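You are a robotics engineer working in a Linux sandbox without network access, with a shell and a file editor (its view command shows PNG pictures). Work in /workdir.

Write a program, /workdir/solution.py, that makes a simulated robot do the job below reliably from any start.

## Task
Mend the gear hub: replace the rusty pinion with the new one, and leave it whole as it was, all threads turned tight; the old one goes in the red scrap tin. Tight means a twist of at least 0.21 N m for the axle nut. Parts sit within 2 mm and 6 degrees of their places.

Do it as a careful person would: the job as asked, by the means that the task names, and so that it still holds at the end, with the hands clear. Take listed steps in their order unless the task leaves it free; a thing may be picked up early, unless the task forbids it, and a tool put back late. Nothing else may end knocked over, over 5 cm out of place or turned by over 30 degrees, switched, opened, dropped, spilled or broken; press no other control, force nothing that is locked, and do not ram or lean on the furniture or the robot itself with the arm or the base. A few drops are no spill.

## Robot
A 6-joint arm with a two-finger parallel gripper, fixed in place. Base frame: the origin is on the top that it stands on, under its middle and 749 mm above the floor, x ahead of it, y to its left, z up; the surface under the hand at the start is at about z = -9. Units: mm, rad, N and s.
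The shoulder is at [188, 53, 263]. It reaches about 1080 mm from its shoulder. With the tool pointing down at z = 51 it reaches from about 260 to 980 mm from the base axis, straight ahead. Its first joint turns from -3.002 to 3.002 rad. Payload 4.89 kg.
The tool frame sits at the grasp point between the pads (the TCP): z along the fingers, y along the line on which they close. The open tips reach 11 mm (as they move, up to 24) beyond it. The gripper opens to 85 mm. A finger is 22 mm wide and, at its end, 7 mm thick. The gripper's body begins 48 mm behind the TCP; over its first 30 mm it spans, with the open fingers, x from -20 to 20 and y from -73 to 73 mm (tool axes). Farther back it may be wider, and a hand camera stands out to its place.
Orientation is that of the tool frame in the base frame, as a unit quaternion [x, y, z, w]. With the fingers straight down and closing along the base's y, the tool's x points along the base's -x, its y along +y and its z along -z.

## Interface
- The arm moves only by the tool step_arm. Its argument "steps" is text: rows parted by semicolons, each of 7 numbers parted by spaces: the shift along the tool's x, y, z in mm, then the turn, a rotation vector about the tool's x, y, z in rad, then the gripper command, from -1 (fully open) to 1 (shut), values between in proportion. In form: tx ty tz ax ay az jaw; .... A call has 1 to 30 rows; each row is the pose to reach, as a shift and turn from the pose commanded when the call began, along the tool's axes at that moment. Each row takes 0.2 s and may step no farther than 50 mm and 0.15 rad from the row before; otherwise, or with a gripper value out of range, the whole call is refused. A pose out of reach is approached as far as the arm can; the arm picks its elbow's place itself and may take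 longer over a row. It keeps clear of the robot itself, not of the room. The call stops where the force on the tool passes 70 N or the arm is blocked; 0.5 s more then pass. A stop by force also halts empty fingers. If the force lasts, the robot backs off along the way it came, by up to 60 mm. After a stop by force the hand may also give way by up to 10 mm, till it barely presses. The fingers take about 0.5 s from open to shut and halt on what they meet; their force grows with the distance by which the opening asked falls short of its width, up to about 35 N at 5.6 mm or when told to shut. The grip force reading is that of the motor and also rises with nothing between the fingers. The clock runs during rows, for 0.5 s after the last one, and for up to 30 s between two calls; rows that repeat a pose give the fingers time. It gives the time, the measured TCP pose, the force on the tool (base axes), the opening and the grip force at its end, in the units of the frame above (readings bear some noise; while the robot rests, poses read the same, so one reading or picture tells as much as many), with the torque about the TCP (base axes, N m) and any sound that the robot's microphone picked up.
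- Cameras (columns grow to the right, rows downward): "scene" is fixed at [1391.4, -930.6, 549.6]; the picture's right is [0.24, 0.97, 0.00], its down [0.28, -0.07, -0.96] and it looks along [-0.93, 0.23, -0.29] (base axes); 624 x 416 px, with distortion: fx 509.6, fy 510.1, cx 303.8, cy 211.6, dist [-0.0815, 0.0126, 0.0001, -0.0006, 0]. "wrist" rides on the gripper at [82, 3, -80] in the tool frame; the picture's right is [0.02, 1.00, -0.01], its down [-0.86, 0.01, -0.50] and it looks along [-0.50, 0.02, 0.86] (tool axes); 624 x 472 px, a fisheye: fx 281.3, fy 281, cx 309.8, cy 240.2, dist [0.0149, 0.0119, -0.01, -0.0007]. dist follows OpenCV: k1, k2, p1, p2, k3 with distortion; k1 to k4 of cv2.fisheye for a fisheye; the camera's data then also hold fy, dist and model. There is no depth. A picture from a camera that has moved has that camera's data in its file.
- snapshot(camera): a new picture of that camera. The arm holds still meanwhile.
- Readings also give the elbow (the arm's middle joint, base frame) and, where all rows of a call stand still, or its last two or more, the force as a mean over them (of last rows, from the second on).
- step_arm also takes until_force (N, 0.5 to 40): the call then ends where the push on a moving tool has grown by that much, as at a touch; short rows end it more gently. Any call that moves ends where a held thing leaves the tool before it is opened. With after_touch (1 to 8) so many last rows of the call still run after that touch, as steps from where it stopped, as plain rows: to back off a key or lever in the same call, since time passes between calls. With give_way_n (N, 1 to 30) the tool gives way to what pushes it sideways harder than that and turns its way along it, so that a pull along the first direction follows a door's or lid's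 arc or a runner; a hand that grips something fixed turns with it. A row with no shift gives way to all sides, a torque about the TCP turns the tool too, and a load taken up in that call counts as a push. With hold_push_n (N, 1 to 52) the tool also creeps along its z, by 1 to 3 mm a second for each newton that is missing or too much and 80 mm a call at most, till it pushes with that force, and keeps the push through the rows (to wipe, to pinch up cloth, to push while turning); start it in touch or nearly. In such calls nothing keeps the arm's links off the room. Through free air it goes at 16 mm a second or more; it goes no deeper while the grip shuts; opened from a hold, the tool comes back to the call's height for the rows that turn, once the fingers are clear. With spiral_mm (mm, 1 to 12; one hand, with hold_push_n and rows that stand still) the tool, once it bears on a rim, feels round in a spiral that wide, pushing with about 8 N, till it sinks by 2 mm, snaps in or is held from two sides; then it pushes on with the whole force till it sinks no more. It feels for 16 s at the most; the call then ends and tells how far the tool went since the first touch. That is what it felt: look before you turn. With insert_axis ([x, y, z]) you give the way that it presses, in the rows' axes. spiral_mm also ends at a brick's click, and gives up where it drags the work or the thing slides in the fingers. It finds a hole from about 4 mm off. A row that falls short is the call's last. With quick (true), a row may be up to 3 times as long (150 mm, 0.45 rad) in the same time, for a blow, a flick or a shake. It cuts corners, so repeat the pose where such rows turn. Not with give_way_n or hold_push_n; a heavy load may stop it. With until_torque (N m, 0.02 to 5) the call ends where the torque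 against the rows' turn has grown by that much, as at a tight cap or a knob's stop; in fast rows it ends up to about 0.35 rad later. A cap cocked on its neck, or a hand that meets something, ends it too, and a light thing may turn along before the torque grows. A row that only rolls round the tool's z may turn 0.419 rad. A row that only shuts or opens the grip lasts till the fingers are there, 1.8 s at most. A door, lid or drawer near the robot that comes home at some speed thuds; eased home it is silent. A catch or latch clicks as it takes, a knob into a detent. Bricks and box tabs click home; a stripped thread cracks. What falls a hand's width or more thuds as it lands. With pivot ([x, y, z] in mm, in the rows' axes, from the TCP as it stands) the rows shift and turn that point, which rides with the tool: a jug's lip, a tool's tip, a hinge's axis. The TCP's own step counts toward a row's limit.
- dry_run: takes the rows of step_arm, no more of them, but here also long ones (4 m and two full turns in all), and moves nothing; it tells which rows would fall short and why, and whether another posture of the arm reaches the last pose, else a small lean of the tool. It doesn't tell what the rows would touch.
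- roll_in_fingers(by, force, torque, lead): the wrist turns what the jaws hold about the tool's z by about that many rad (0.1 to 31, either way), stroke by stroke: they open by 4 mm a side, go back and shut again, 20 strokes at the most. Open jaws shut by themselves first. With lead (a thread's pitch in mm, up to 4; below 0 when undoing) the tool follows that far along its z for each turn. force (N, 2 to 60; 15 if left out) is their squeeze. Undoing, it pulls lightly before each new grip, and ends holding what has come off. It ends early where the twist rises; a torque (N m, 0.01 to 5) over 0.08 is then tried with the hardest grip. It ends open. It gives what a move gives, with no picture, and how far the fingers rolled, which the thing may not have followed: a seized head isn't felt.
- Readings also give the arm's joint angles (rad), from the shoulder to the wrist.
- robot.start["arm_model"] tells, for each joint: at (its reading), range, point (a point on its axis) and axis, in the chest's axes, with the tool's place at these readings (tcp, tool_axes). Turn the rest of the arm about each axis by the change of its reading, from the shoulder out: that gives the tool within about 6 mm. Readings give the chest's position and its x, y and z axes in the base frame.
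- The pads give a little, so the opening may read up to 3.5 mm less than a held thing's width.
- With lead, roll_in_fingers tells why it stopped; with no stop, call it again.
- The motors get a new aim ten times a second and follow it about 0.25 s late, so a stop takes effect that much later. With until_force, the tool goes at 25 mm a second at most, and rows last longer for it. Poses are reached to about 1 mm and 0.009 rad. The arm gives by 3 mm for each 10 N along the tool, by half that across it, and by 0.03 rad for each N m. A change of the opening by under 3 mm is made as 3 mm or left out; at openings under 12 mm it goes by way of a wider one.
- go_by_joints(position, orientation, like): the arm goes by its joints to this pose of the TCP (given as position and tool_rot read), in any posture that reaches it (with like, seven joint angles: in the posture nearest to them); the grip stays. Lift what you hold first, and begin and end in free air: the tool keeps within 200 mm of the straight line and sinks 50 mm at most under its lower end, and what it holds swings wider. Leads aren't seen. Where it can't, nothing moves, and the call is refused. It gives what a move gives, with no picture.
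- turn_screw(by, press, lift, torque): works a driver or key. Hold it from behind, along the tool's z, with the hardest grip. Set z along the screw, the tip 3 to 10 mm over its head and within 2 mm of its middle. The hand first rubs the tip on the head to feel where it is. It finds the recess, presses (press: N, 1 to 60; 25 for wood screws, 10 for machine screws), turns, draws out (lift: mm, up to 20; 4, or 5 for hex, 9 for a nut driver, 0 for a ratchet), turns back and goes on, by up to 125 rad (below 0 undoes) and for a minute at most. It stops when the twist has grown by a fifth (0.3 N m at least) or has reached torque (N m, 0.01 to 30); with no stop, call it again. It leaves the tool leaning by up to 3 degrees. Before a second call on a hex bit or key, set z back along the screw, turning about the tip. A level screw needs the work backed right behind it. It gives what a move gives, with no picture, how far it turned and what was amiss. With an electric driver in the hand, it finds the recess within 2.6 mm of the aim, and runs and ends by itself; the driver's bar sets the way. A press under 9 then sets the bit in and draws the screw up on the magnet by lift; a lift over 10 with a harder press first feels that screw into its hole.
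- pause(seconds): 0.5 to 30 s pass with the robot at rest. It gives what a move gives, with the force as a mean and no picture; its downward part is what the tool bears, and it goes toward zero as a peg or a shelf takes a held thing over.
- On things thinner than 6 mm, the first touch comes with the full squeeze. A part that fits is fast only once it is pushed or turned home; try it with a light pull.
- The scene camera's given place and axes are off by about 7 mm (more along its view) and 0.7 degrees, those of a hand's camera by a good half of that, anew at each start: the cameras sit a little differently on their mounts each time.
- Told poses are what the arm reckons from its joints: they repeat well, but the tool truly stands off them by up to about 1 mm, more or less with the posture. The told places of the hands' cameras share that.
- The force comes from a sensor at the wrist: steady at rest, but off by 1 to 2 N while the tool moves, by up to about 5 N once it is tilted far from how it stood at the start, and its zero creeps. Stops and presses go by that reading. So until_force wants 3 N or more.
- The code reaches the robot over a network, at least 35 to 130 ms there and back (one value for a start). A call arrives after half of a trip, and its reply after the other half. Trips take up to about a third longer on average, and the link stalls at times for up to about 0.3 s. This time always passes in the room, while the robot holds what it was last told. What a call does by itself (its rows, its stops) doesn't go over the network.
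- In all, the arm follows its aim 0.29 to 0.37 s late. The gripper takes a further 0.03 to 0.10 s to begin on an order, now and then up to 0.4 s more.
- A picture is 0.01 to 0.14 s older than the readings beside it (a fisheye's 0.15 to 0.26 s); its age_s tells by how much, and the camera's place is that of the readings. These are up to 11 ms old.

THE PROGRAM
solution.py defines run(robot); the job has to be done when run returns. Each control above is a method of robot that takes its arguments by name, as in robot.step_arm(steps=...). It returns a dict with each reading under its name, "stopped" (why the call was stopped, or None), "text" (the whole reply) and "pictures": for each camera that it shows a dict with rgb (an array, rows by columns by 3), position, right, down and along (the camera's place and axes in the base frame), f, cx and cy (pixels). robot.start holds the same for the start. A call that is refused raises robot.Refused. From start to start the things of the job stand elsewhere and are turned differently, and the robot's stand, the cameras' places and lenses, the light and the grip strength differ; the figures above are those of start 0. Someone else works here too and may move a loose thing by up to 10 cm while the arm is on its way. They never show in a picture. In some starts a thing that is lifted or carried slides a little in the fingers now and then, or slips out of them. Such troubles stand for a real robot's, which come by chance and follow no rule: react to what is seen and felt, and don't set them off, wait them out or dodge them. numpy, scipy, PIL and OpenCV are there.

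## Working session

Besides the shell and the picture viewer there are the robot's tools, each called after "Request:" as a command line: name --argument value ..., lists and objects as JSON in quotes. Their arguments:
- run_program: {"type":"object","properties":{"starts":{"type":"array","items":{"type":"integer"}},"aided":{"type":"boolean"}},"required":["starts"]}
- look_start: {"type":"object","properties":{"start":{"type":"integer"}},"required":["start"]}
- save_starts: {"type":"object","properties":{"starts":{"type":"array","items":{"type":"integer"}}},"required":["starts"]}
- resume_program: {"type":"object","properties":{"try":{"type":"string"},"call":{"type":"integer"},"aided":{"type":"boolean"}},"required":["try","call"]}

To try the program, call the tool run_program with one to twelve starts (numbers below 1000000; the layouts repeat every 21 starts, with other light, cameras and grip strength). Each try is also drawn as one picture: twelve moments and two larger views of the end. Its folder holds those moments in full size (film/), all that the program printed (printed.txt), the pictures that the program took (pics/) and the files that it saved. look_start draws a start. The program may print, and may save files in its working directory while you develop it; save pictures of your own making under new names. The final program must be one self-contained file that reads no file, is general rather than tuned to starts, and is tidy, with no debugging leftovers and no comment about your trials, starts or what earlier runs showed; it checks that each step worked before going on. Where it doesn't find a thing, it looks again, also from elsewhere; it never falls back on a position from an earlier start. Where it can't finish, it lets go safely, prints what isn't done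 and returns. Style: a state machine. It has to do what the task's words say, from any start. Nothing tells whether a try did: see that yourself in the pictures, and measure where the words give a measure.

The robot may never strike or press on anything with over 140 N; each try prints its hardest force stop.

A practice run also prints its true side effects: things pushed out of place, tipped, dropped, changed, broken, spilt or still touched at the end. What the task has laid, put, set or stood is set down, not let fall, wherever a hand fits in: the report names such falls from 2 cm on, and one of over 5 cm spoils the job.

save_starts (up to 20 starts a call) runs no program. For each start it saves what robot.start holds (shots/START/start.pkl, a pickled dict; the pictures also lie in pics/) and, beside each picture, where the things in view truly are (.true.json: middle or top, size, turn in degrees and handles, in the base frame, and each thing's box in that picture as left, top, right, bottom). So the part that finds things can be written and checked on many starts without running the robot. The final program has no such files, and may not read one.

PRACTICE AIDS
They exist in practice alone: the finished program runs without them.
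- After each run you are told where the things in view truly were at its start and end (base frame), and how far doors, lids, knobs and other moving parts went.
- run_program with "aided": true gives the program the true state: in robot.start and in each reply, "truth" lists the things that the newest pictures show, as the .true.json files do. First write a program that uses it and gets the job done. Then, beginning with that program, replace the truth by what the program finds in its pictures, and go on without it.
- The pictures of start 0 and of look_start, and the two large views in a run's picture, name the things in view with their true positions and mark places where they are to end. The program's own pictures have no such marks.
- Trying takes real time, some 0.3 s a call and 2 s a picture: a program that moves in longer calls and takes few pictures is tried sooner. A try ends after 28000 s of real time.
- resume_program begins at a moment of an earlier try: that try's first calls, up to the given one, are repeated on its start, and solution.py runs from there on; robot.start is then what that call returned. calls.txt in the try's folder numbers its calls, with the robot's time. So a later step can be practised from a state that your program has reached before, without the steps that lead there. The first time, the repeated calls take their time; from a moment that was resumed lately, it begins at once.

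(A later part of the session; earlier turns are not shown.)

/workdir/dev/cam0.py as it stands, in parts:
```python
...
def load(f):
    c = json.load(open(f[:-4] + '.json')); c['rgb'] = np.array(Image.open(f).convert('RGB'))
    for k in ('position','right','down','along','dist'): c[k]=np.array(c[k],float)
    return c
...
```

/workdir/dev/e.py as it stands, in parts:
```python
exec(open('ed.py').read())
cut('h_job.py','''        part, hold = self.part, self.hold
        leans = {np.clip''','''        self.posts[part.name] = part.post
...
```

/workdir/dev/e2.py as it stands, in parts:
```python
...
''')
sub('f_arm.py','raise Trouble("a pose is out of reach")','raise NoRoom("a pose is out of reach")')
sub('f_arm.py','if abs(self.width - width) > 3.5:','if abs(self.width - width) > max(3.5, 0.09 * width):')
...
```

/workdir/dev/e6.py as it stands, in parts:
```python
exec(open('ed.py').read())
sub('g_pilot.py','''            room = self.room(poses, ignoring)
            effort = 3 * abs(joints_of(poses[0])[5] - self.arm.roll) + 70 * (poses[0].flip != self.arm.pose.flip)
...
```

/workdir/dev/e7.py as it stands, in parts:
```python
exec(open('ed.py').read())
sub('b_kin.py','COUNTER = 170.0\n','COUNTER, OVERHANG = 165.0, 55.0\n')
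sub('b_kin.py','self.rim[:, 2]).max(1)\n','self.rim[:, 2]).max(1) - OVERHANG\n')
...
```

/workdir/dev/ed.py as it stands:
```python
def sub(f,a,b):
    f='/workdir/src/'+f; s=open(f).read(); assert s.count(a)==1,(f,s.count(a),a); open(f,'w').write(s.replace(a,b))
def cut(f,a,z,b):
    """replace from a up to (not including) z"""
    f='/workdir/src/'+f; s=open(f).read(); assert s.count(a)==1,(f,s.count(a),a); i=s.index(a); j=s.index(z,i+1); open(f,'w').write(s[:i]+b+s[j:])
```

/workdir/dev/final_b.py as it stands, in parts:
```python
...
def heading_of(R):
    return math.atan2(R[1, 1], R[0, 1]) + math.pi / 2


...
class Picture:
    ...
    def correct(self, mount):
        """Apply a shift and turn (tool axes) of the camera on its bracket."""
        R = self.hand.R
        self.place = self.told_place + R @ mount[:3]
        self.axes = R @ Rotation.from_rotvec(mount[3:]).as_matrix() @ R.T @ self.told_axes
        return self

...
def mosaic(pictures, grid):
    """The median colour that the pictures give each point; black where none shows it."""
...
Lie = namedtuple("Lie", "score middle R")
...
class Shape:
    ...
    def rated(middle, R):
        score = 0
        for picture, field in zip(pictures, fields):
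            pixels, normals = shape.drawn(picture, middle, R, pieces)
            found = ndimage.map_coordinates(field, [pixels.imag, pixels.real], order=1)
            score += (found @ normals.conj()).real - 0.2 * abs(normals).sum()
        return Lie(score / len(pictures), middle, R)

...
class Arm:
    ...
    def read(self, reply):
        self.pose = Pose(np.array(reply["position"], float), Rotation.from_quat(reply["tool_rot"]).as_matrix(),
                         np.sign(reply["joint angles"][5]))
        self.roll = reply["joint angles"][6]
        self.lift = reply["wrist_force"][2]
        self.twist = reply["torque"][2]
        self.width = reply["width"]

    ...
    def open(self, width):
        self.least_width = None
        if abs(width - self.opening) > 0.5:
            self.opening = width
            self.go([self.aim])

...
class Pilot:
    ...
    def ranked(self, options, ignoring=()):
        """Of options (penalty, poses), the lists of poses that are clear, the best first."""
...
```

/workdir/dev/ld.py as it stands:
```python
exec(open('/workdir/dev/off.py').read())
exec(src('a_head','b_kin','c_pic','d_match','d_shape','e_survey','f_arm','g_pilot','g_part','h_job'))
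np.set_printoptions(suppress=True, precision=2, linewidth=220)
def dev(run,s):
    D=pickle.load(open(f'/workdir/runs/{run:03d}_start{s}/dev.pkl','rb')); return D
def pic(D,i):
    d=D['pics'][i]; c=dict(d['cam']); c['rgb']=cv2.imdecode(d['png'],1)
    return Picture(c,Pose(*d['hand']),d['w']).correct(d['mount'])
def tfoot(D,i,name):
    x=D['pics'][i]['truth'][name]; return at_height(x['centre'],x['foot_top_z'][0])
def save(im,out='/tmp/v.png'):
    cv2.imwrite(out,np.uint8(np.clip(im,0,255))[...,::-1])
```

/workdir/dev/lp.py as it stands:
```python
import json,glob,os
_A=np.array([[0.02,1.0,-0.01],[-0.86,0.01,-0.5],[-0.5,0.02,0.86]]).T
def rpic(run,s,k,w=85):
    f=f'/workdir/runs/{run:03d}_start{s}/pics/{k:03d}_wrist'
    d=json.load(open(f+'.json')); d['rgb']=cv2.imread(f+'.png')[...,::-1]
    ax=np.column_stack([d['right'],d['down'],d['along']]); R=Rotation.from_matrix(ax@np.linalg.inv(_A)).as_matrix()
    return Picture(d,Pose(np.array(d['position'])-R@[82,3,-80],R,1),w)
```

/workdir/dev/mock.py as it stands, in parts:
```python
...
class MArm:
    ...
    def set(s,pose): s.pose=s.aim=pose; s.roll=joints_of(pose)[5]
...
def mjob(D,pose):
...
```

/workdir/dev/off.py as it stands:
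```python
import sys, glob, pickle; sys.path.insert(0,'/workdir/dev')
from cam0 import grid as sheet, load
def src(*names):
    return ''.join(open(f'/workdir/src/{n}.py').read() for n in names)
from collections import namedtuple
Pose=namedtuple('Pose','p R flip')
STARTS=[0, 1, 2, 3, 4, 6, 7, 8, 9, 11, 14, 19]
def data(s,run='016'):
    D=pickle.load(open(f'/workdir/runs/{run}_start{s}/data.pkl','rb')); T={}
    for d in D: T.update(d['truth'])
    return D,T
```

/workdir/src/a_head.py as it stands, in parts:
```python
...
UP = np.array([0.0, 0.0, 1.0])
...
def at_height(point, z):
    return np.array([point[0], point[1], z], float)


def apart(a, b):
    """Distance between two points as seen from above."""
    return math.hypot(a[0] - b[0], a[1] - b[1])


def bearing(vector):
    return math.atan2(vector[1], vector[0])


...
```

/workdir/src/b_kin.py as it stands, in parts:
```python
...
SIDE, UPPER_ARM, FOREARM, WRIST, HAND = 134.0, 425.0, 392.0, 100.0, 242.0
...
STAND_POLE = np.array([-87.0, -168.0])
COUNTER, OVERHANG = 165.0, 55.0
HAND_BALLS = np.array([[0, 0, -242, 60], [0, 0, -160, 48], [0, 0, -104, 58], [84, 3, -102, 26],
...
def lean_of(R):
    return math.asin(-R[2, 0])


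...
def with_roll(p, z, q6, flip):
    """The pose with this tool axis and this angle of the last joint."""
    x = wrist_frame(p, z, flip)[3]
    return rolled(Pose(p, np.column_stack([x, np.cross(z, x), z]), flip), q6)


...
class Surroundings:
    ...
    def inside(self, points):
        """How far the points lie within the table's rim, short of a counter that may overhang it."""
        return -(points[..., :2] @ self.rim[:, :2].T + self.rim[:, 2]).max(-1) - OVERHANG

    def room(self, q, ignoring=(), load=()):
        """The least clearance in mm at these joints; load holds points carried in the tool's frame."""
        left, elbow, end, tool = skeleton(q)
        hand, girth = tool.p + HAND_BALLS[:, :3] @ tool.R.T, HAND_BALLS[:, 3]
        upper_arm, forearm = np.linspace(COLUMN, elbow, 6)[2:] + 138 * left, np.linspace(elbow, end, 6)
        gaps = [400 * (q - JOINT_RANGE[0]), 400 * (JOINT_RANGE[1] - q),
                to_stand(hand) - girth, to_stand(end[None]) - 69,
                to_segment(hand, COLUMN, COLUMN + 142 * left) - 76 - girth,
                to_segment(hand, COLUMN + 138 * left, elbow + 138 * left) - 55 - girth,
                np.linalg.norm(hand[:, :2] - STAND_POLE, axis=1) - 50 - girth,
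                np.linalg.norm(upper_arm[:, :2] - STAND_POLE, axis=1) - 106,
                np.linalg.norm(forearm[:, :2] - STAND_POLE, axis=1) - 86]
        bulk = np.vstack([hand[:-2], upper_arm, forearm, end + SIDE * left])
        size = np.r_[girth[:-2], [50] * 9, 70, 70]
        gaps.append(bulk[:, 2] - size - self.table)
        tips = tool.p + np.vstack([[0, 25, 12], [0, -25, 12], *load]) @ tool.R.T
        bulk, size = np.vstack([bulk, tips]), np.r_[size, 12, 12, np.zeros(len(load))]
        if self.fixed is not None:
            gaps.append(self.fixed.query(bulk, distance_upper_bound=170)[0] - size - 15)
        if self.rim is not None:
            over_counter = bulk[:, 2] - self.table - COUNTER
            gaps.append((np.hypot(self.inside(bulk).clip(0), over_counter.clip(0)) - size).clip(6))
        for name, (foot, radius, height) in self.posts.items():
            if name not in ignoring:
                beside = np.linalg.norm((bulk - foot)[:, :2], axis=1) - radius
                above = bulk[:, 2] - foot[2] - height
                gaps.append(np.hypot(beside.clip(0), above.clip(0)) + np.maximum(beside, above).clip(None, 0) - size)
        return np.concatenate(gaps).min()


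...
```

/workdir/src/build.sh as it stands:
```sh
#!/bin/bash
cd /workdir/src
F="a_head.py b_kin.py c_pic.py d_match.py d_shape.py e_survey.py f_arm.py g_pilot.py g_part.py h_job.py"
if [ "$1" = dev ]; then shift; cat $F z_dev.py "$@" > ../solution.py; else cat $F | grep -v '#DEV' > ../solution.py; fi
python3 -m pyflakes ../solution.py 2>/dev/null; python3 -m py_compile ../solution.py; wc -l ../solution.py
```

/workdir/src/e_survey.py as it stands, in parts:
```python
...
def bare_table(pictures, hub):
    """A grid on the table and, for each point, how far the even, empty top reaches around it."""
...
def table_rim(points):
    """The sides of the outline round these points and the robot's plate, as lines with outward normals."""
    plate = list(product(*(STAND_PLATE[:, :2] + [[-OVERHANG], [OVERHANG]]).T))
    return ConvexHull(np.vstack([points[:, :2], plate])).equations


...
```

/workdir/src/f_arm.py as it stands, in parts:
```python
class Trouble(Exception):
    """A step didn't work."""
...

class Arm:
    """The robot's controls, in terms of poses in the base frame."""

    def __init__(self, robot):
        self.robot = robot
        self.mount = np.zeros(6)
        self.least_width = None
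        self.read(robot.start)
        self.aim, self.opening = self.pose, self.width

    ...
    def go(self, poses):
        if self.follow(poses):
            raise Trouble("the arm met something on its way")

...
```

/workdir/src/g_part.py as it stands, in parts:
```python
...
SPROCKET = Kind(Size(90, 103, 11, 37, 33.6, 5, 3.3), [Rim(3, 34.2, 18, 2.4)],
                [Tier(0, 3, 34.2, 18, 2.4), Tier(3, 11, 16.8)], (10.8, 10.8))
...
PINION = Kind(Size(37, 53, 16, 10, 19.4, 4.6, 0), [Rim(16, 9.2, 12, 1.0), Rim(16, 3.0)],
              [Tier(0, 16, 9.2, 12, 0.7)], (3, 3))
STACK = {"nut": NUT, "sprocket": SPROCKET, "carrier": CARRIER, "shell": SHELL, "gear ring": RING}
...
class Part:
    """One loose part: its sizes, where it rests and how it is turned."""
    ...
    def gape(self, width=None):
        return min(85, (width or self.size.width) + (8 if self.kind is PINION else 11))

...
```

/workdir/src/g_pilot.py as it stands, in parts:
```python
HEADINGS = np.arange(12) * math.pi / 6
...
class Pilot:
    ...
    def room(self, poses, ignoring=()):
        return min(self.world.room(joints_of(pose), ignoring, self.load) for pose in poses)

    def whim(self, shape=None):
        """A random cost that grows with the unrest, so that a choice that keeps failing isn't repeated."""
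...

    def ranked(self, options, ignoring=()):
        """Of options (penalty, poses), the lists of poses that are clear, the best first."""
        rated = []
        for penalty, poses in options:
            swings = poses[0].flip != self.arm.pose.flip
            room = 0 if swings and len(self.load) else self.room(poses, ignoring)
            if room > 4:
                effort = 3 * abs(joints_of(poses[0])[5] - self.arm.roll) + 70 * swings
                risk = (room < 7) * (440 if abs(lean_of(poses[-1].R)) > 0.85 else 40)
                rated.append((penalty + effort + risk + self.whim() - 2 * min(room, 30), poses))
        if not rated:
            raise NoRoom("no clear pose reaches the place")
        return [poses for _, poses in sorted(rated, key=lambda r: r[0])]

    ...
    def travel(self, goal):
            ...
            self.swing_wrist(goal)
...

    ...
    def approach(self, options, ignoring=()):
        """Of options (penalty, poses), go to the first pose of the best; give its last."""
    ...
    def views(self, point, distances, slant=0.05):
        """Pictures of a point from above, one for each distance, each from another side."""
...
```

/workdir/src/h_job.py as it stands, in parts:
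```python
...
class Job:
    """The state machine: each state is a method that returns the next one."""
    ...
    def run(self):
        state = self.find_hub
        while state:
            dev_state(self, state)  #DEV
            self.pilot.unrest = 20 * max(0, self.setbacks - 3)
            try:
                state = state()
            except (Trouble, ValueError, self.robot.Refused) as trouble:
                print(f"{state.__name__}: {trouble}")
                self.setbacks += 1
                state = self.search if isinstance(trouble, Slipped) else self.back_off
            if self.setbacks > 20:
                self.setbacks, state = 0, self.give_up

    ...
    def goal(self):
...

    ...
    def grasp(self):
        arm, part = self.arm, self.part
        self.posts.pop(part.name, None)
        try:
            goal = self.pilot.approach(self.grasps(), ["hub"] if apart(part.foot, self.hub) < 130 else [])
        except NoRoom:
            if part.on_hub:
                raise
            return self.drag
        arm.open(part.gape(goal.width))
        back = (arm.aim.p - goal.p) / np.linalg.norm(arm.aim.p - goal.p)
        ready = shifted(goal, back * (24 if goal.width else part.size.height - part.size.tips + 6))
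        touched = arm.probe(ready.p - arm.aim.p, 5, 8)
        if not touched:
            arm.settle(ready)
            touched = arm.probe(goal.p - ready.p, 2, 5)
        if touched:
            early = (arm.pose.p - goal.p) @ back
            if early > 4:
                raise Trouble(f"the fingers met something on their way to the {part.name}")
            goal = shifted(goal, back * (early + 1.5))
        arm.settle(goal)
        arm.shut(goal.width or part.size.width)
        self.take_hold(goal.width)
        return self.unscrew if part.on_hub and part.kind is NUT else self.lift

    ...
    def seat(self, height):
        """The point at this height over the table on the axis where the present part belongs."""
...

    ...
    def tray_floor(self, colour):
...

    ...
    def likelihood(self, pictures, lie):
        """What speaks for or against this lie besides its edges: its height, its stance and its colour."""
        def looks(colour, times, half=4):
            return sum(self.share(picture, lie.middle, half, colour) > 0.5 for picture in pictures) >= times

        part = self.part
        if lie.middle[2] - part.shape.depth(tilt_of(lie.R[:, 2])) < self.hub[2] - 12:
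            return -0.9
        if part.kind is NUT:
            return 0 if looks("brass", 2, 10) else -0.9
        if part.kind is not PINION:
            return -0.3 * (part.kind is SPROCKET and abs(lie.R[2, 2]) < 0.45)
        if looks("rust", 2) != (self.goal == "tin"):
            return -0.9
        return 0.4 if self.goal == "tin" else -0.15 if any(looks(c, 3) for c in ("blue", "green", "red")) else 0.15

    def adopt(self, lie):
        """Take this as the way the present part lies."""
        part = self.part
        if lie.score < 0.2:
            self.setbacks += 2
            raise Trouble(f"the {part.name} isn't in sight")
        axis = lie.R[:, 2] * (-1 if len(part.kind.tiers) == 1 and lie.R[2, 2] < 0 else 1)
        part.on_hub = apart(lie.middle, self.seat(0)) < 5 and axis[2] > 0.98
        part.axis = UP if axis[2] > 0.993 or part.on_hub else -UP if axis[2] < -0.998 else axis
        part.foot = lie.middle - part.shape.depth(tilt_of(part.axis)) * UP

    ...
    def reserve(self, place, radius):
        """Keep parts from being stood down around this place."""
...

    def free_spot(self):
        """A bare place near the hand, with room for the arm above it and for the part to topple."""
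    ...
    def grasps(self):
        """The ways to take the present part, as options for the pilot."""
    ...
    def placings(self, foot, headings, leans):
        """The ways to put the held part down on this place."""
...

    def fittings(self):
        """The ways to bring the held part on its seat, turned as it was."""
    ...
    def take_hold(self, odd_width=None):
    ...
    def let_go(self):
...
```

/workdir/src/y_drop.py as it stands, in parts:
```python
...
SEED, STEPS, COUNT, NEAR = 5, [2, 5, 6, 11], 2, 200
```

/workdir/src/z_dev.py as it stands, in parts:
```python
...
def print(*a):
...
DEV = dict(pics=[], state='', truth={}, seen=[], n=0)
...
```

View /tmp/v.png

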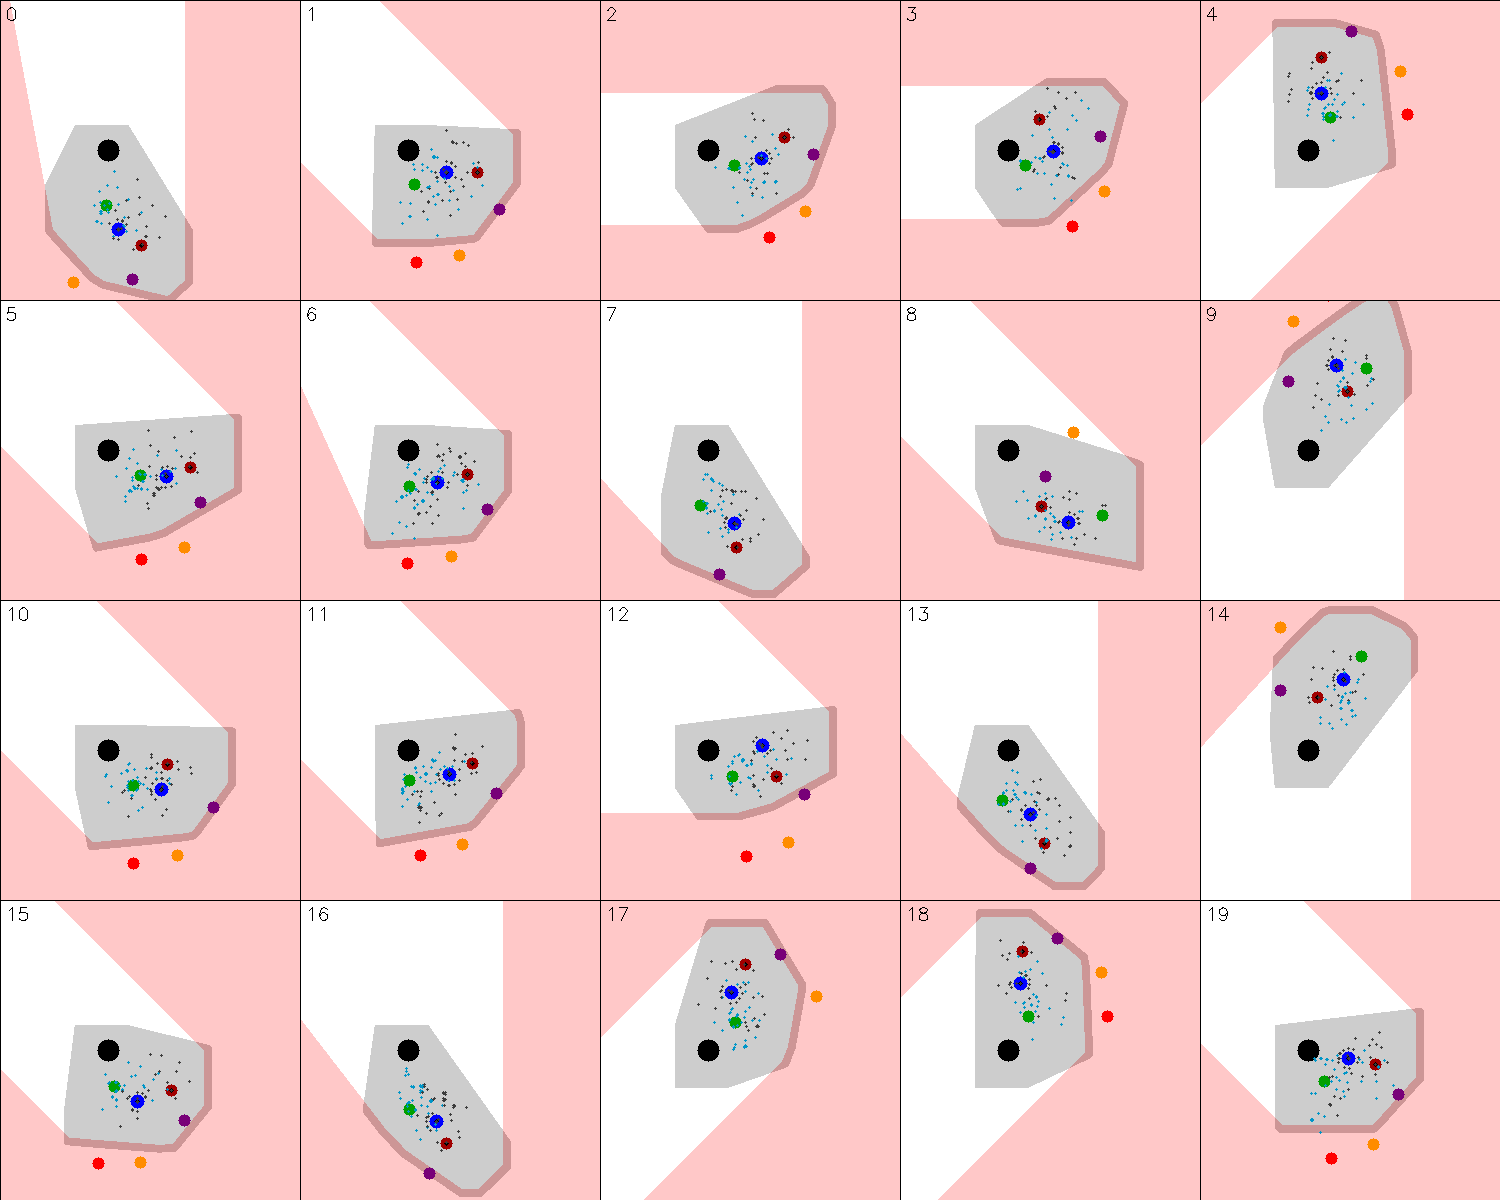

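```bash
cd /workdir/dev; cat mock.py
```

```text
exec(open('/workdir/dev/ld.py').read())
def why(self,q,ignoring=(),load=()):
        left, elbow, end, tool = skeleton(q)
        hand, girth = tool.p + HAND_BALLS[:, :3] @ tool.R.T, HAND_BALLS[:, 3]
        forearm = np.linspace(elbow, end, 6)
        g = dict(lo=400 * (q - JOINT_RANGE[0]), hi=400 * (JOINT_RANGE[1] - q),
                stand=to_stand(hand) - girth, endstand=to_stand(end[None]) - 69,
                sh=to_segment(hand, COLUMN, COLUMN + 142 * left) - 76 - girth,
                up=to_segment(hand, COLUMN + 138 * left, elbow + 138 * left) - 55 - girth,
                pole=np.linalg.norm(hand[:, :2] - STAND_POLE, axis=1) - 50 - girth,
                fpole=np.linalg.norm(forearm[:, :2] - STAND_POLE, axis=1) - 86)
        k=min(g,key=lambda k:g[k].min()); return k,int(g[k].argmin()),round(g[k].min()),round(self.room(q))
class MArm:
    def __init__(s,pose): s.set(pose); s.rows_=0
    def set(s,pose): s.pose=s.aim=pose; s.roll=joints_of(pose)[5]
    def go(s,poses): s.set(poses[-1]); s.rows_+=len(poses)
    def swing(s,g): print('swing',g.p); s.set(g)
    def reaches(s,p): return True
def mjob(D,pose):
    J=Job.__new__(Job); P=Pilot.__new__(Pilot); W=Surroundings(); W.__dict__.update(D['world'])
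    P.arm=J.arm=MArm(pose); P.world=W; P.load=[]; P.chance=np.random.default_rng(0); P.eye=np.array([82,3,-80.]); J.pilot=P; J.posts=W.posts
    J.hub,J.scale,J.grey,J.trays,J.holder=D['hub'],D['scale'],D['grey'],D['trays'],D['holder']
    J.survey=[pic(D,i).correct(D['pics'][-1]['mount']) for i,p in enumerate(D['pics']) if p['state']=='look_over_table'][-8:]
    J.bare=bare_table(J.survey,J.hub); P.unrest=0; W.rim=table_rim(J.bare[0][J.bare[1]>0]); J.reserve(J.hub,85)
    for c in J.trays: J.reserve(J.tray_floor(c),70 if c=='red' else 125)
    return J
```

```bash
cd /workdir/dev; cat > whole.py <<'E'
exec(open('mock.py').read())
import sys
from multiprocessing import Pool
R=pickle.load(open('rims.pkl','rb'))
MArm.open=lambda s,w:None; MArm.picture=lambda s:None
def _sw(s,g): s.swings+=1; s.set(g)
MArm.swing=_sw; MArm.swings=0
class _R: Refused=KeyError
MArm.robot=_R
def one(k):
    cv2.setNumThreads(1)
    D=pickle.load(open(R[k]['f'],'rb')); J=mjob(D,with_roll(D['hub']+160*UP,-UP,2.1,1)); P,A=J.pilot,J.arm
    for n in list(J.posts):
        if n!='hub': del J.posts[n]
    J.hold=None; J.setbacks=0
    first={}
    for p in D['pics'][::-1]: first.update(p['truth'])
    J.seat_angle=bearing(np.array(first['rusty pinion']['centre'])-J.hub)
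    J.stack=[Part(n,kd,J.scale) for n,kd in STACK.items()]
    old,new=Part('rusty pinion',PINION,J.scale),Part('new pinion',PINION,J.scale,False); new.foot=at_height(first['new pinion']['centre'],J.hub[2]+4)
    J.plan=[(p,'table') for p in J.stack]+[(old,'tin')]+[(p,'hub') for p in [new]+J.stack[::-1]]
    odd=0; st=''
    sv=round(P.room([p.hand for p in J.survey]))
    try:
      while J.plan and odd<5:
        part=J.part; st='look'
        if J.goal=='tin': next(P.views(J.tray_floor('red'),[250,320]))
        if part.on_hub or J.goal=='hub': next(P.views(J.hub+100*UP,[150,170,240]))
        if part.on_hub: part.foot=J.seat(part.rest)
        else: next(P.views(part.foot+(part.size.height+15)*UP,[150,170,240]))
        st='grasp'; J.posts.pop(part.name,None)
        g=P.approach(J.grasps(),['hub'] if apart(part.foot,J.hub)<130 else []); h=A.pose; A.set(g); J.take_hold(g.width); A.set(h); part.on_hub=False
        st='put'
        if g.width or J.goal=='table':
            spot=J.free_spot(); next(P.views(spot,[240],-0.05)); g2=P.approach(J.placings(spot,HEADINGS,[J.hold.lean]))
        elif J.goal=='tin': g2=P.approach(J.placings(J.tray_floor('red'),HEADINGS,[J.hold.lean,-.2,-.5]))
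        else: g2=P.approach(J.fittings(),['hub'])
        h=A.pose; A.set(g2); J.let_go(); A.set(h)
        if J.goal=='hub' and not g.width: part.on_hub=True
        else: J.posts[part.name]=part.post
        if g.width: odd+=1
        else: J.plan.pop(0)
      st='survey'
      J.plan=[(new,'hub')]
      for p in J.survey: P.travel(p.hand)
      return f'{k}: ok rows {A.rows_} sw {A.swings} odd {odd} sv {sv}'
    except Trouble as t: return f'{k}: FAIL {st} {J.part.name} {J.goal} {t} sv {sv}'
with Pool(2) as p: print('\n'.join(p.map(one,[int(a) for a in sys.argv[1:]] or sorted(R),1)))
E
time python3 whole.py > w0.txt; python3 - <<'E'
exec(open('ed.py').read())
sub('b_kin.py','COUNTER, OVERHANG = 165.0, 55.0','COUNTER, OVERHANG = (105.0, 165.0), 55.0  # a counter may overhang the table: from what height to what, and how far')
sub('b_kin.py','''        bulk = np.vstack([hand[:-2], upper_arm, forearm, end + SIDE * left])
        size = np.r_[girth[:-2], [50] * 9, 70, 70]''','''        bulk = np.vstack([upper_arm, forearm, end + SIDE * left, hand[:-2]])
        size = np.r_[[50] * 9, 70, 70, girth[:-2]]''')
sub('b_kin.py','''            over_counter = bulk[:, 2] - self.table - COUNTER
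            gaps.append((np.hypot(self.inside(bulk).clip(0), over_counter.clip(0)) - size).clip(6))''','''            inside, heights = self.inside(bulk), bulk[:, 2] - self.table
            to_rim = np.minimum(np.hypot(inside.clip(0), heights - heights.clip(*COUNTER)), inside + OVERHANG)
            gaps.append((to_rim - size)[len(upper_arm) + len(forearm) - 1:])''')
sub('g_pilot.py','''                risk = (room < 7) * (440 if abs(lean_of(poses[-1].R)) > 0.85 else 40)
                rated.append((penalty + effort + risk + self.whim() - 2 * min(room, 30), poses))''','''                rated.append((penalty + effort + self.whim() + 40 * (room < 7) - 2 * min(room, 30), poses))''')
E
python3 whole.py > w1.txt; paste w0.txt w1.txt
```

```text
0: ok rows 437 sw 0 odd 0 sv 41	0: ok rows 437 sw 0 odd 0 sv 41
1: ok rows 469 sw 2 odd 1 sv 133	1: ok rows 468 sw 2 odd 1 sv 133
2: ok rows 470 sw 2 odd 0 sv 134	2: ok rows 470 sw 2 odd 0 sv 134
3: ok rows 501 sw 2 odd 0 sv 132	3: ok rows 498 sw 2 odd 0 sv 132
4: ok rows 388 sw 0 odd 0 sv 37	4: ok rows 388 sw 0 odd 0 sv 37
5: ok rows 400 sw 0 odd 0 sv 137	5: ok rows 400 sw 0 odd 0 sv 137
6: ok rows 584 sw 2 odd 1 sv 102	6: ok rows 578 sw 2 odd 1 sv 102
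7: ok rows 460 sw 0 odd 1 sv 78	7: ok rows 460 sw 0 odd 1 sv 78
8: ok rows 401 sw 0 odd 0 sv 135	8: ok rows 401 sw 0 odd 0 sv 133
9: ok rows 367 sw 0 odd 0 sv 141	9: ok rows 372 sw 0 odd 0 sv 141
10: ok rows 399 sw 0 odd 0 sv 131	10: ok rows 399 sw 0 odd 0 sv 131
11: FAIL put new pinion hub no clear pose reaches the place sv 133	11: FAIL put new pinion hub no clear pose reaches the place sv 133
12: ok rows 414 sw 0 odd 1 sv 121	12: ok rows 414 sw 0 odd 1 sv 121
13: ok rows 417 sw 0 odd 1 sv 70	13: ok rows 417 sw 0 odd 1 sv 70
14: ok rows 369 sw 0 odd 0 sv 140	14: ok rows 372 sw 0 odd 0 sv 140
15: ok rows 430 sw 0 odd 0 sv 88	15: ok rows 430 sw 0 odd 0 sv 88
16: ok rows 395 sw 0 odd 0 sv 83	16: ok rows 395 sw 0 odd 0 sv 83
17: ok rows 380 sw 0 odd 0 sv 65	17: ok rows 380 sw 0 odd 0 sv 65
18: ok rows 399 sw 0 odd 0 sv 92	18: ok rows 399 sw 0 odd 0 sv 92
19: ok rows 570 sw 2 odd 1 sv 137	19: ok rows 534 sw 2 odd 1 sv 137
real	4m16.674s
user	7m16.075s
sys	0m1.096s
```

```bash
cd /workdir/dev; python3 - <<'E'
exec(open('ed.py').read())
sub('f_arm.py','''class Arm:
''','''class Lost(Trouble):
    """A search hasn't found the part."""


class Bumped(Trouble):
    """The arm has met something that it didn't know of."""


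class Arm:
''')
sub('f_arm.py','raise Trouble("the arm met something on its way")','raise Bumped("the arm met something on its way")')
sub('h_job.py','''            self.setbacks += 2
            raise Trouble(f"the {part.name} isn't in sight")''','''            raise Lost(f"the {part.name} isn't in sight")''')
sub('h_job.py','''                self.setbacks += 1
                state = self.search''','''                self.setbacks += {Lost: 3, Bumped: 7}.get(type(trouble), 1)
                state = self.search''')
sub('h_job.py','''        if part.kind is not PINION:
            return -0.3 * (part.kind is SPROCKET and abs(lie.R[2, 2]) < 0.45)
''','''        if part.kind is SPROCKET and abs(lie.R[2, 2]) < 0.45:  # it stays on its edge only against the hub
            return 0.15 if 40 < apart(lie.middle, self.hub) < 70 else -0.3
        if part.kind is not PINION:
            return 0
''')
E
cat > t10.py <<'E'
exec(open('mock.py').read())
import glob
MArm.open=lambda s,w:None; MArm.picture=lambda s:s.pose
class _R: Refused=KeyError
MArm.robot=_R
for s,name,tn,k in ((115,'carrier','sprocket carrier',2),(118,'sprocket','sprocket',1)):
    D=dev(39,s); J=mjob(D,with_roll(D['hub']+360*UP,-UP,2.1,1)); P=J.pilot; J.hold=None; J.setbacks=0
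    J.stack=[Part(n,kd,J.scale,i>k) for i,(n,kd) in enumerate(STACK.items())]; J.plan=[(J.stack[k],'table' if s==115 else 'hub')]
    true=[p['truth'][tn] for p in D['pics'] if tn in p['truth']][-1]['centre']
    lie=Lie(*[x for x in D['seen'] if x[0]=='lie' and np.linalg.norm(x[4][1]-true)<4][0][4])
    print(s,lie.middle,lie.R[:,2],P.world.inside(lie.middle)+55)
    J.posts['unknown']=(at_height(true,J.hub[2]+15),60,45)
    try:
        for p in P.views(at_height(true,J.hub[2]+15),[172]*4,.42): print(' view',p.p,round(lean_of(p.R),2),round(math.degrees(heading_of(p.R))),P.room([p]))
    except Trouble as t: print(t)
    del J.posts['unknown']
    J.adopt(lie._replace(score=1))
    try:
        for ps in P.ranked(J.grasps(),['hub'])[:3]: g=ps[-1]; print(' grasp',g.p,round(lean_of(g.R),2),round(math.degrees(heading_of(g.R))),g.width,P.room(ps,['hub']))
    except Trouble as t: print(t)
m={}
for f in glob.glob('/workdir/runs/0[23]*/dev.pkl'):
    try: D=pickle.load(open(f,'rb'))
    except Exception: continue
    r=D.get('world',{}).get('rim')
    if r is not None:
        d=lambda p:-(p[:2]@r[:,:2].T+r[:,2]).max()
        m.setdefault(int(f.split('start')[1].split('/')[0].split('_')[0])%21,[]).append([d(D['hub'])]+[d(D['trays'][c].mean(0)) for c in ('green','red')])
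for k in sorted(m): print(k,len(m[k]),np.min(m[k],0).round(),np.max(m[k],0).round())
E
python3 t10.py
```

```text
115 [ 288.59 -656.4     6.07] [ 0.38  0.56 -0.73] 7.269692514674489
 view [ 291.   -568.27  136.96] -0.7 270 17.585920792230127
 view [ 291.   -568.27  136.96] -0.7 270 17.585920792230127
 view [ 291.   -568.27  136.96] -0.7 270 17.585920792230127
 view [ 291.   -568.27  136.96] -0.7 270 17.585920792230127
no clear pose reaches the place
118 [ 267.68 -447.74   45.92] [-0.95  0.05 -0.3 ] 306.0775839526569
 view [ 285.54 -445.    167.63] -0.0 0 33.75738775711876
 view [ 265.   -430.46  167.63] 0.0 90 24.97117446878096
 view [ 250.46 -451.    167.63] 0.0 180 24.971174468780873
 view [ 271.   -465.54  167.63] 0.0 270 24.97117446878073
 grasp [ 272.09 -447.97   60.87] 0.41 177 73.1468732754991 43.41356428062542
 grasp [ 269.1  -447.82   56.17] 0.27 177 73.1468732754991 58.96988016650039
 grasp [ 267.68 -447.74   58.88] -0.32 -3 73.1468732754991 53.23729535488101
0 3 [239. 286. 218.] [390. 424. 355.]
1 3 [325. 280. 270.] [326. 288. 289.]
3 2 [357. 355. 224.] [359. 356. 224.]
4 3 [337. 393. 250.] [340. 396. 271.]
5 1 [358. 386. 333.] [358. 386. 333.]
6 1 [399. 291. 307.] [399. 291. 307.]
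7 1 [324. 283. 313.] [324. 283. 313.]
8 2 [240. 287. 316.] [241. 290. 316.]
9 2 [309. 317. 341.] [309. 317. 342.]
10 1 [369. 411. 271.] [369. 411. 271.]
11 1 [369. 247. 296.] [369. 247. 296.]
12 1 [220. 302. 197.] [220. 302. 197.]
13 7 [345. 274. 234.] [354. 320. 290.]
14 3 [372. 351. 318.] [374. 353. 330.]
15 3 [333. 330. 272.] [340. 335. 280.]
16 1 [339. 269. 253.] [339. 269. 253.]
17 2 [319. 406. 277.] [320. 408. 292.]
18 4 [318. 262. 253.] [320. 380. 298.]
19 3 [296. 346. 317.] [297. 351. 319.]
```

```bash
cd /workdir/dev; cat > t11.py <<'E'
exec(open('ld.py').read()); exec(open('lp.py').read())
R=pickle.load(open('rims.pkl','rb')); out=[]
for f in sorted(glob.glob('/workdir/runs/0[23]*/dev.pkl')):
    try: D=pickle.load(open(f,'rb'))
    except Exception: continue
    s=int(f.split('start')[1].split('/')[0].split('_')[0])
    if D.get('hub') is None or len(D.get('trays',{}))<2 or s in [o[1] for o in out]: continue
    sv=[pic(D,i).correct(D['pics'][-1]['mount']) for i,p in enumerate(D['pics']) if p['state']=='look_over_table'][-8:]
    g,fr=bare_table(sv,D['hub']); r=table_rim(g[fr>0]); d=lambda p:-(p[...,:2]@r[:,:2].T+r[:,2]).max(-1)
    ims=[]
    for z in (0,155):
        im=mosaic(sv,g+z*UP); im=im*120/np.median(im[im>0])
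        if not z: im[fr>0]*=[.8,1.15,.8]
        im[abs(d(g))<2]=(255,0,0); im[abs(d(g)-55)<2]=(255,255,0); ims.append(cv2.resize(im,(300,300)))
    out.append((s%21,s,round(d(D['hub'])),round(min(d(c.mean(0)) for c in D['trays'].values())),np.vstack(ims)))
for k in range(21): print(k,[o[1:4] for o in out if o[0]==k])
best={k:max(o[2] for o in out if o[0]==k) for k in {o[0] for o in out}}
w=sorted(out,key=lambda o:o[2]-best[o[0]])[:3]+[o for o in out if o[1] in (115,118)]
print([o[1] for o in w]); save(np.hstack([o[4] for o in w]))
E
timeout 570 python3 t11.py
```

```text
0 [(0, 382, 349), (21, 395, 357), (105, 393, 357), (1029, 389, 349), (1050, 239, 218), (1092, 369, 300)]
1 [(1, 326, 277), (22, 328, 273), (106, 326, 285), (127, 324, 275), (1030, 326, 270)]
2 [(2, 382, 322), (107, 382, 308)]
3 [(3, 357, 221), (24, 360, 225), (108, 359, 222), (129, 357, 224)]
4 [(4, 339, 269), (109, 340, 269), (1075, 340, 250), (1012, 338, 264)]
5 [(5, 350, 321), (26, 352, 319), (110, 354, 329)]
6 [(6, 282, 195), (132, 399, 291)]
7 [(7, 324, 279), (112, 324, 278), (1036, 323, 265)]
8 [(8, 240, 288), (29, 239, 288), (113, 239, 288), (1016, 240, 290)]
9 [(9, 324, 316), (114, 311, 317), (1017, 309, 317)]
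10 [(10, 383, 270), (31, 372, 270), (115, 370, 271)]
11 [(11, 375, 247), (32, 377, 266), (116, 375, 246), (137, 370, 247)]
12 [(12, 219, 197), (33, 219, 189), (117, 220, 197)]
13 [(13, 353, 282), (118, 345, 234), (1042, 353, 271), (202, 353, 267), (181, 351, 288), (160, 354, 271)]
14 [(14, 371, 316), (35, 372, 317), (119, 372, 330), (1043, 373, 318)]
15 [(120, 340, 280), (1023, 320, 224)]
16 [(37, 346, 313), (16, 348, 328), (121, 339, 254)]
17 [(38, 319, 195), (17, 322, 291), (122, 319, 293)]
18 [(18, 320, 266), (123, 320, 270), (1068, 318, 206), (1110, 319, 298)]
19 [(19, 296, 324), (124, 297, 318), (1048, 297, 318)]
20 []
[1050, 6, 1092, 115, 118]
```

View /tmp/v.png

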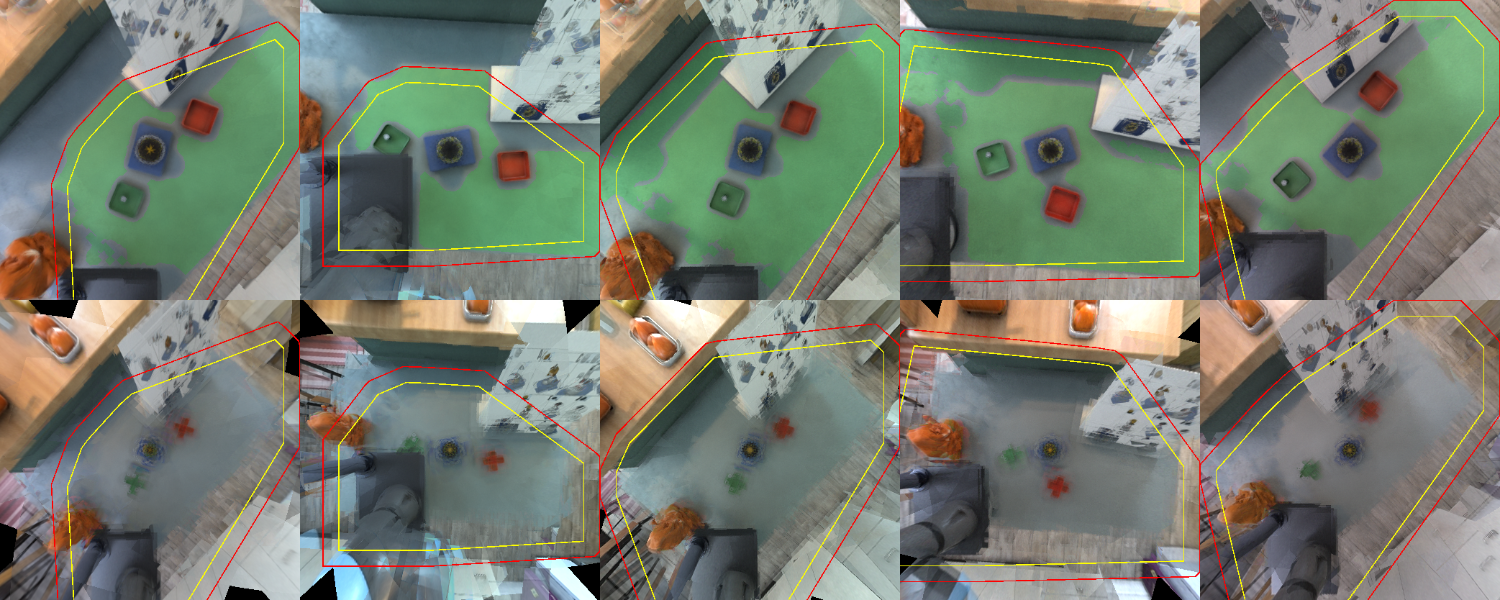

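```bash
cd /workdir/dev; python3 - <<'E'
import pickle,glob
R=pickle.load(open('rims.pkl','rb'))
for s in (6,1050,38,1068):
    R[10000+s]=dict(f=sorted(glob.glob(f'/workdir/runs/0[23]*_start{s}/dev.pkl'))[0]); print(R[10000+s])
pickle.dump(R,open('rims.pkl','wb'))
s=open('whole.py').read()
s=s.replace("    for p in D['pics'][::-1]: first.update(p['truth'])","    for p in pickle.load(open(R[(k%10000)%21]['f'],'rb'))['pics'][::-1]: first.update(p['truth'])")
open('whole.py','w').write(s)
E
python3 whole.py 10006 11050 10038 11068
```

```text
{'f': '/workdir/runs/020_start6/dev.pkl'}
{'f': '/workdir/runs/033_start1050/dev.pkl'}
{'f': '/workdir/runs/022_start38/dev.pkl'}
{'f': '/workdir/runs/033_start1068/dev.pkl'}multiprocessing.pool.RemoteTraceback: 
"""
Traceback (most recent call last):
  File "/workdir/dev/whole.py", line 12, in one
    D=pickle.load(open(R[k]['f'],'rb')); J=mjob(D,with_roll(D['hub']+160*UP,-UP,2.1,1)); P,A=J.pilot,J.arm
                                                            ~~~~~~~~^~~~~~~
TypeError: unsupported operand type(s) for +: 'NoneType' and 'float'
"""

The above exception was the direct cause of the following exception:

Traceback (most recent call last):
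  File "/workdir/dev/whole.py", line 48, in <module>
    with Pool(2) as p: print('\n'.join(p.map(one,[int(a) for a in sys.argv[1:]] or sorted(R),1)))
                                       ~~~~~^^^^^^^^^^^^^^^^^^^^^^^^^^^^^^^^^^^^^^^^^^^^^^^^^^^
TypeError: unsupported operand type(s) for +: 'NoneType' and 'float'
```

```bash
cd /workdir/dev; python3 - <<'E'
import pickle,glob
R=pickle.load(open('rims.pkl','rb'))
for s in (6,1050,38,1068):
    R[10000+s]=dict(f=sorted(glob.glob(f'/workdir/runs/0[23]*_start{s}/dev.pkl'))[-1])
pickle.dump(R,open('rims.pkl','wb'))
E
python3 whole.py 10006 11050 10038 11068 2>&1 | tail -5
```

```text
10006: ok rows 592 sw 2 odd 5 sv 103
11050: ok rows 446 sw 0 odd 0 sv 42
10038: ok rows 456 sw 0 odd 0 sv 55
11068: ok rows 437 sw 0 odd 0 sv 92
```

```bash
cd /workdir/dev; sed -i 's/        if g.width: odd+=1/        if g.width: odd+=1; print(k,part.name,J.goal,"from",g.p.round(),g.flip,round(lean_of(g.R),2),"to",part.foot.round(),"inside",P.world.inside(part.foot).round())/' whole.py; python3 whole.py 10006 6 2>&1 | tail -9
```

```text
6 new pinion hub from [  60. -276.   33.] -1 0.56 to [552. -56.  -2.] inside 156.0
10006 new pinion hub from [  62. -277.   31.] 1 0.56 to [ 162. -371.   -1.] inside 88.0
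10006 new pinion hub from [ 160. -369.   28.] 1 0.12 to [ 162. -371.   -1.] inside 88.0
10006 new pinion hub from [ 160. -369.   28.] 1 0.12 to [ 162. -371.   -1.] inside 88.0
10006 new pinion hub from [ 160. -369.   28.] 1 0.12 to [ 162. -371.   -1.] inside 88.0
10006 new pinion hub from [ 160. -369.   28.] 1 0.12 to [ 162. -371.   -1.] inside 88.0
10006: ok rows 592 sw 2 odd 5 sv 103
6: ok rows 578 sw 2 odd 1 sv 102
```

```bash
cd /workdir/dev; python3 - <<'E'
exec(open('ed.py').read())
sub('h_job.py','''            return self.drag
        arm.open(part.gape(goal.width))
''','''            return self.drag
        if goal.width and part.axis is UP:
            self.reserve(part.foot, 60)  # too cramped here for the proper grip
        arm.open(part.gape(goal.width))
''')
s=open('whole.py').read()
s=s.replace("        st='put'\n","        st='put'\n        if g.width: J.reserve(part.foot,60)\n")
open('whole.py','w').write(s)
E
python3 whole.py 10006 2>&1 | tail -9; cd ../src; cat > y_again.py <<'E'

_init = Job.make_plan
def _plan(self):
    global STEPS, COUNT, NEAR
    nxt = _init(self)
    if apart(self.hub, [431, -279]) > 10:
        DEV['todo'] = [10]
        DEV['rnd'] = type('R', (), dict(uniform=lambda s, a, b: 56, sample=lambda s, a, b: []))()
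    else:
        DEV['todo'] = [2]
    return nxt
_plan.__name__ = 'make_plan'
Job.make_plan = _plan
E
./build.sh dev y_drop.py y_again.py
```

```text
10006 new pinion hub from [  62. -277.   31.] 1 0.56 to [ 162. -371.   -1.] inside 88.0
10006 new pinion hub from [ 160. -369.   28.] 1 0.12 to [ 597. -176.   -1.] inside 80.0
10006 new pinion hub from [ 597. -173.   28.] 1 0.12 to [522.  19.  -1.] inside 84.0
10006: ok rows 864 sw 4 odd 3 sv 103
1986 ../solution.py
```

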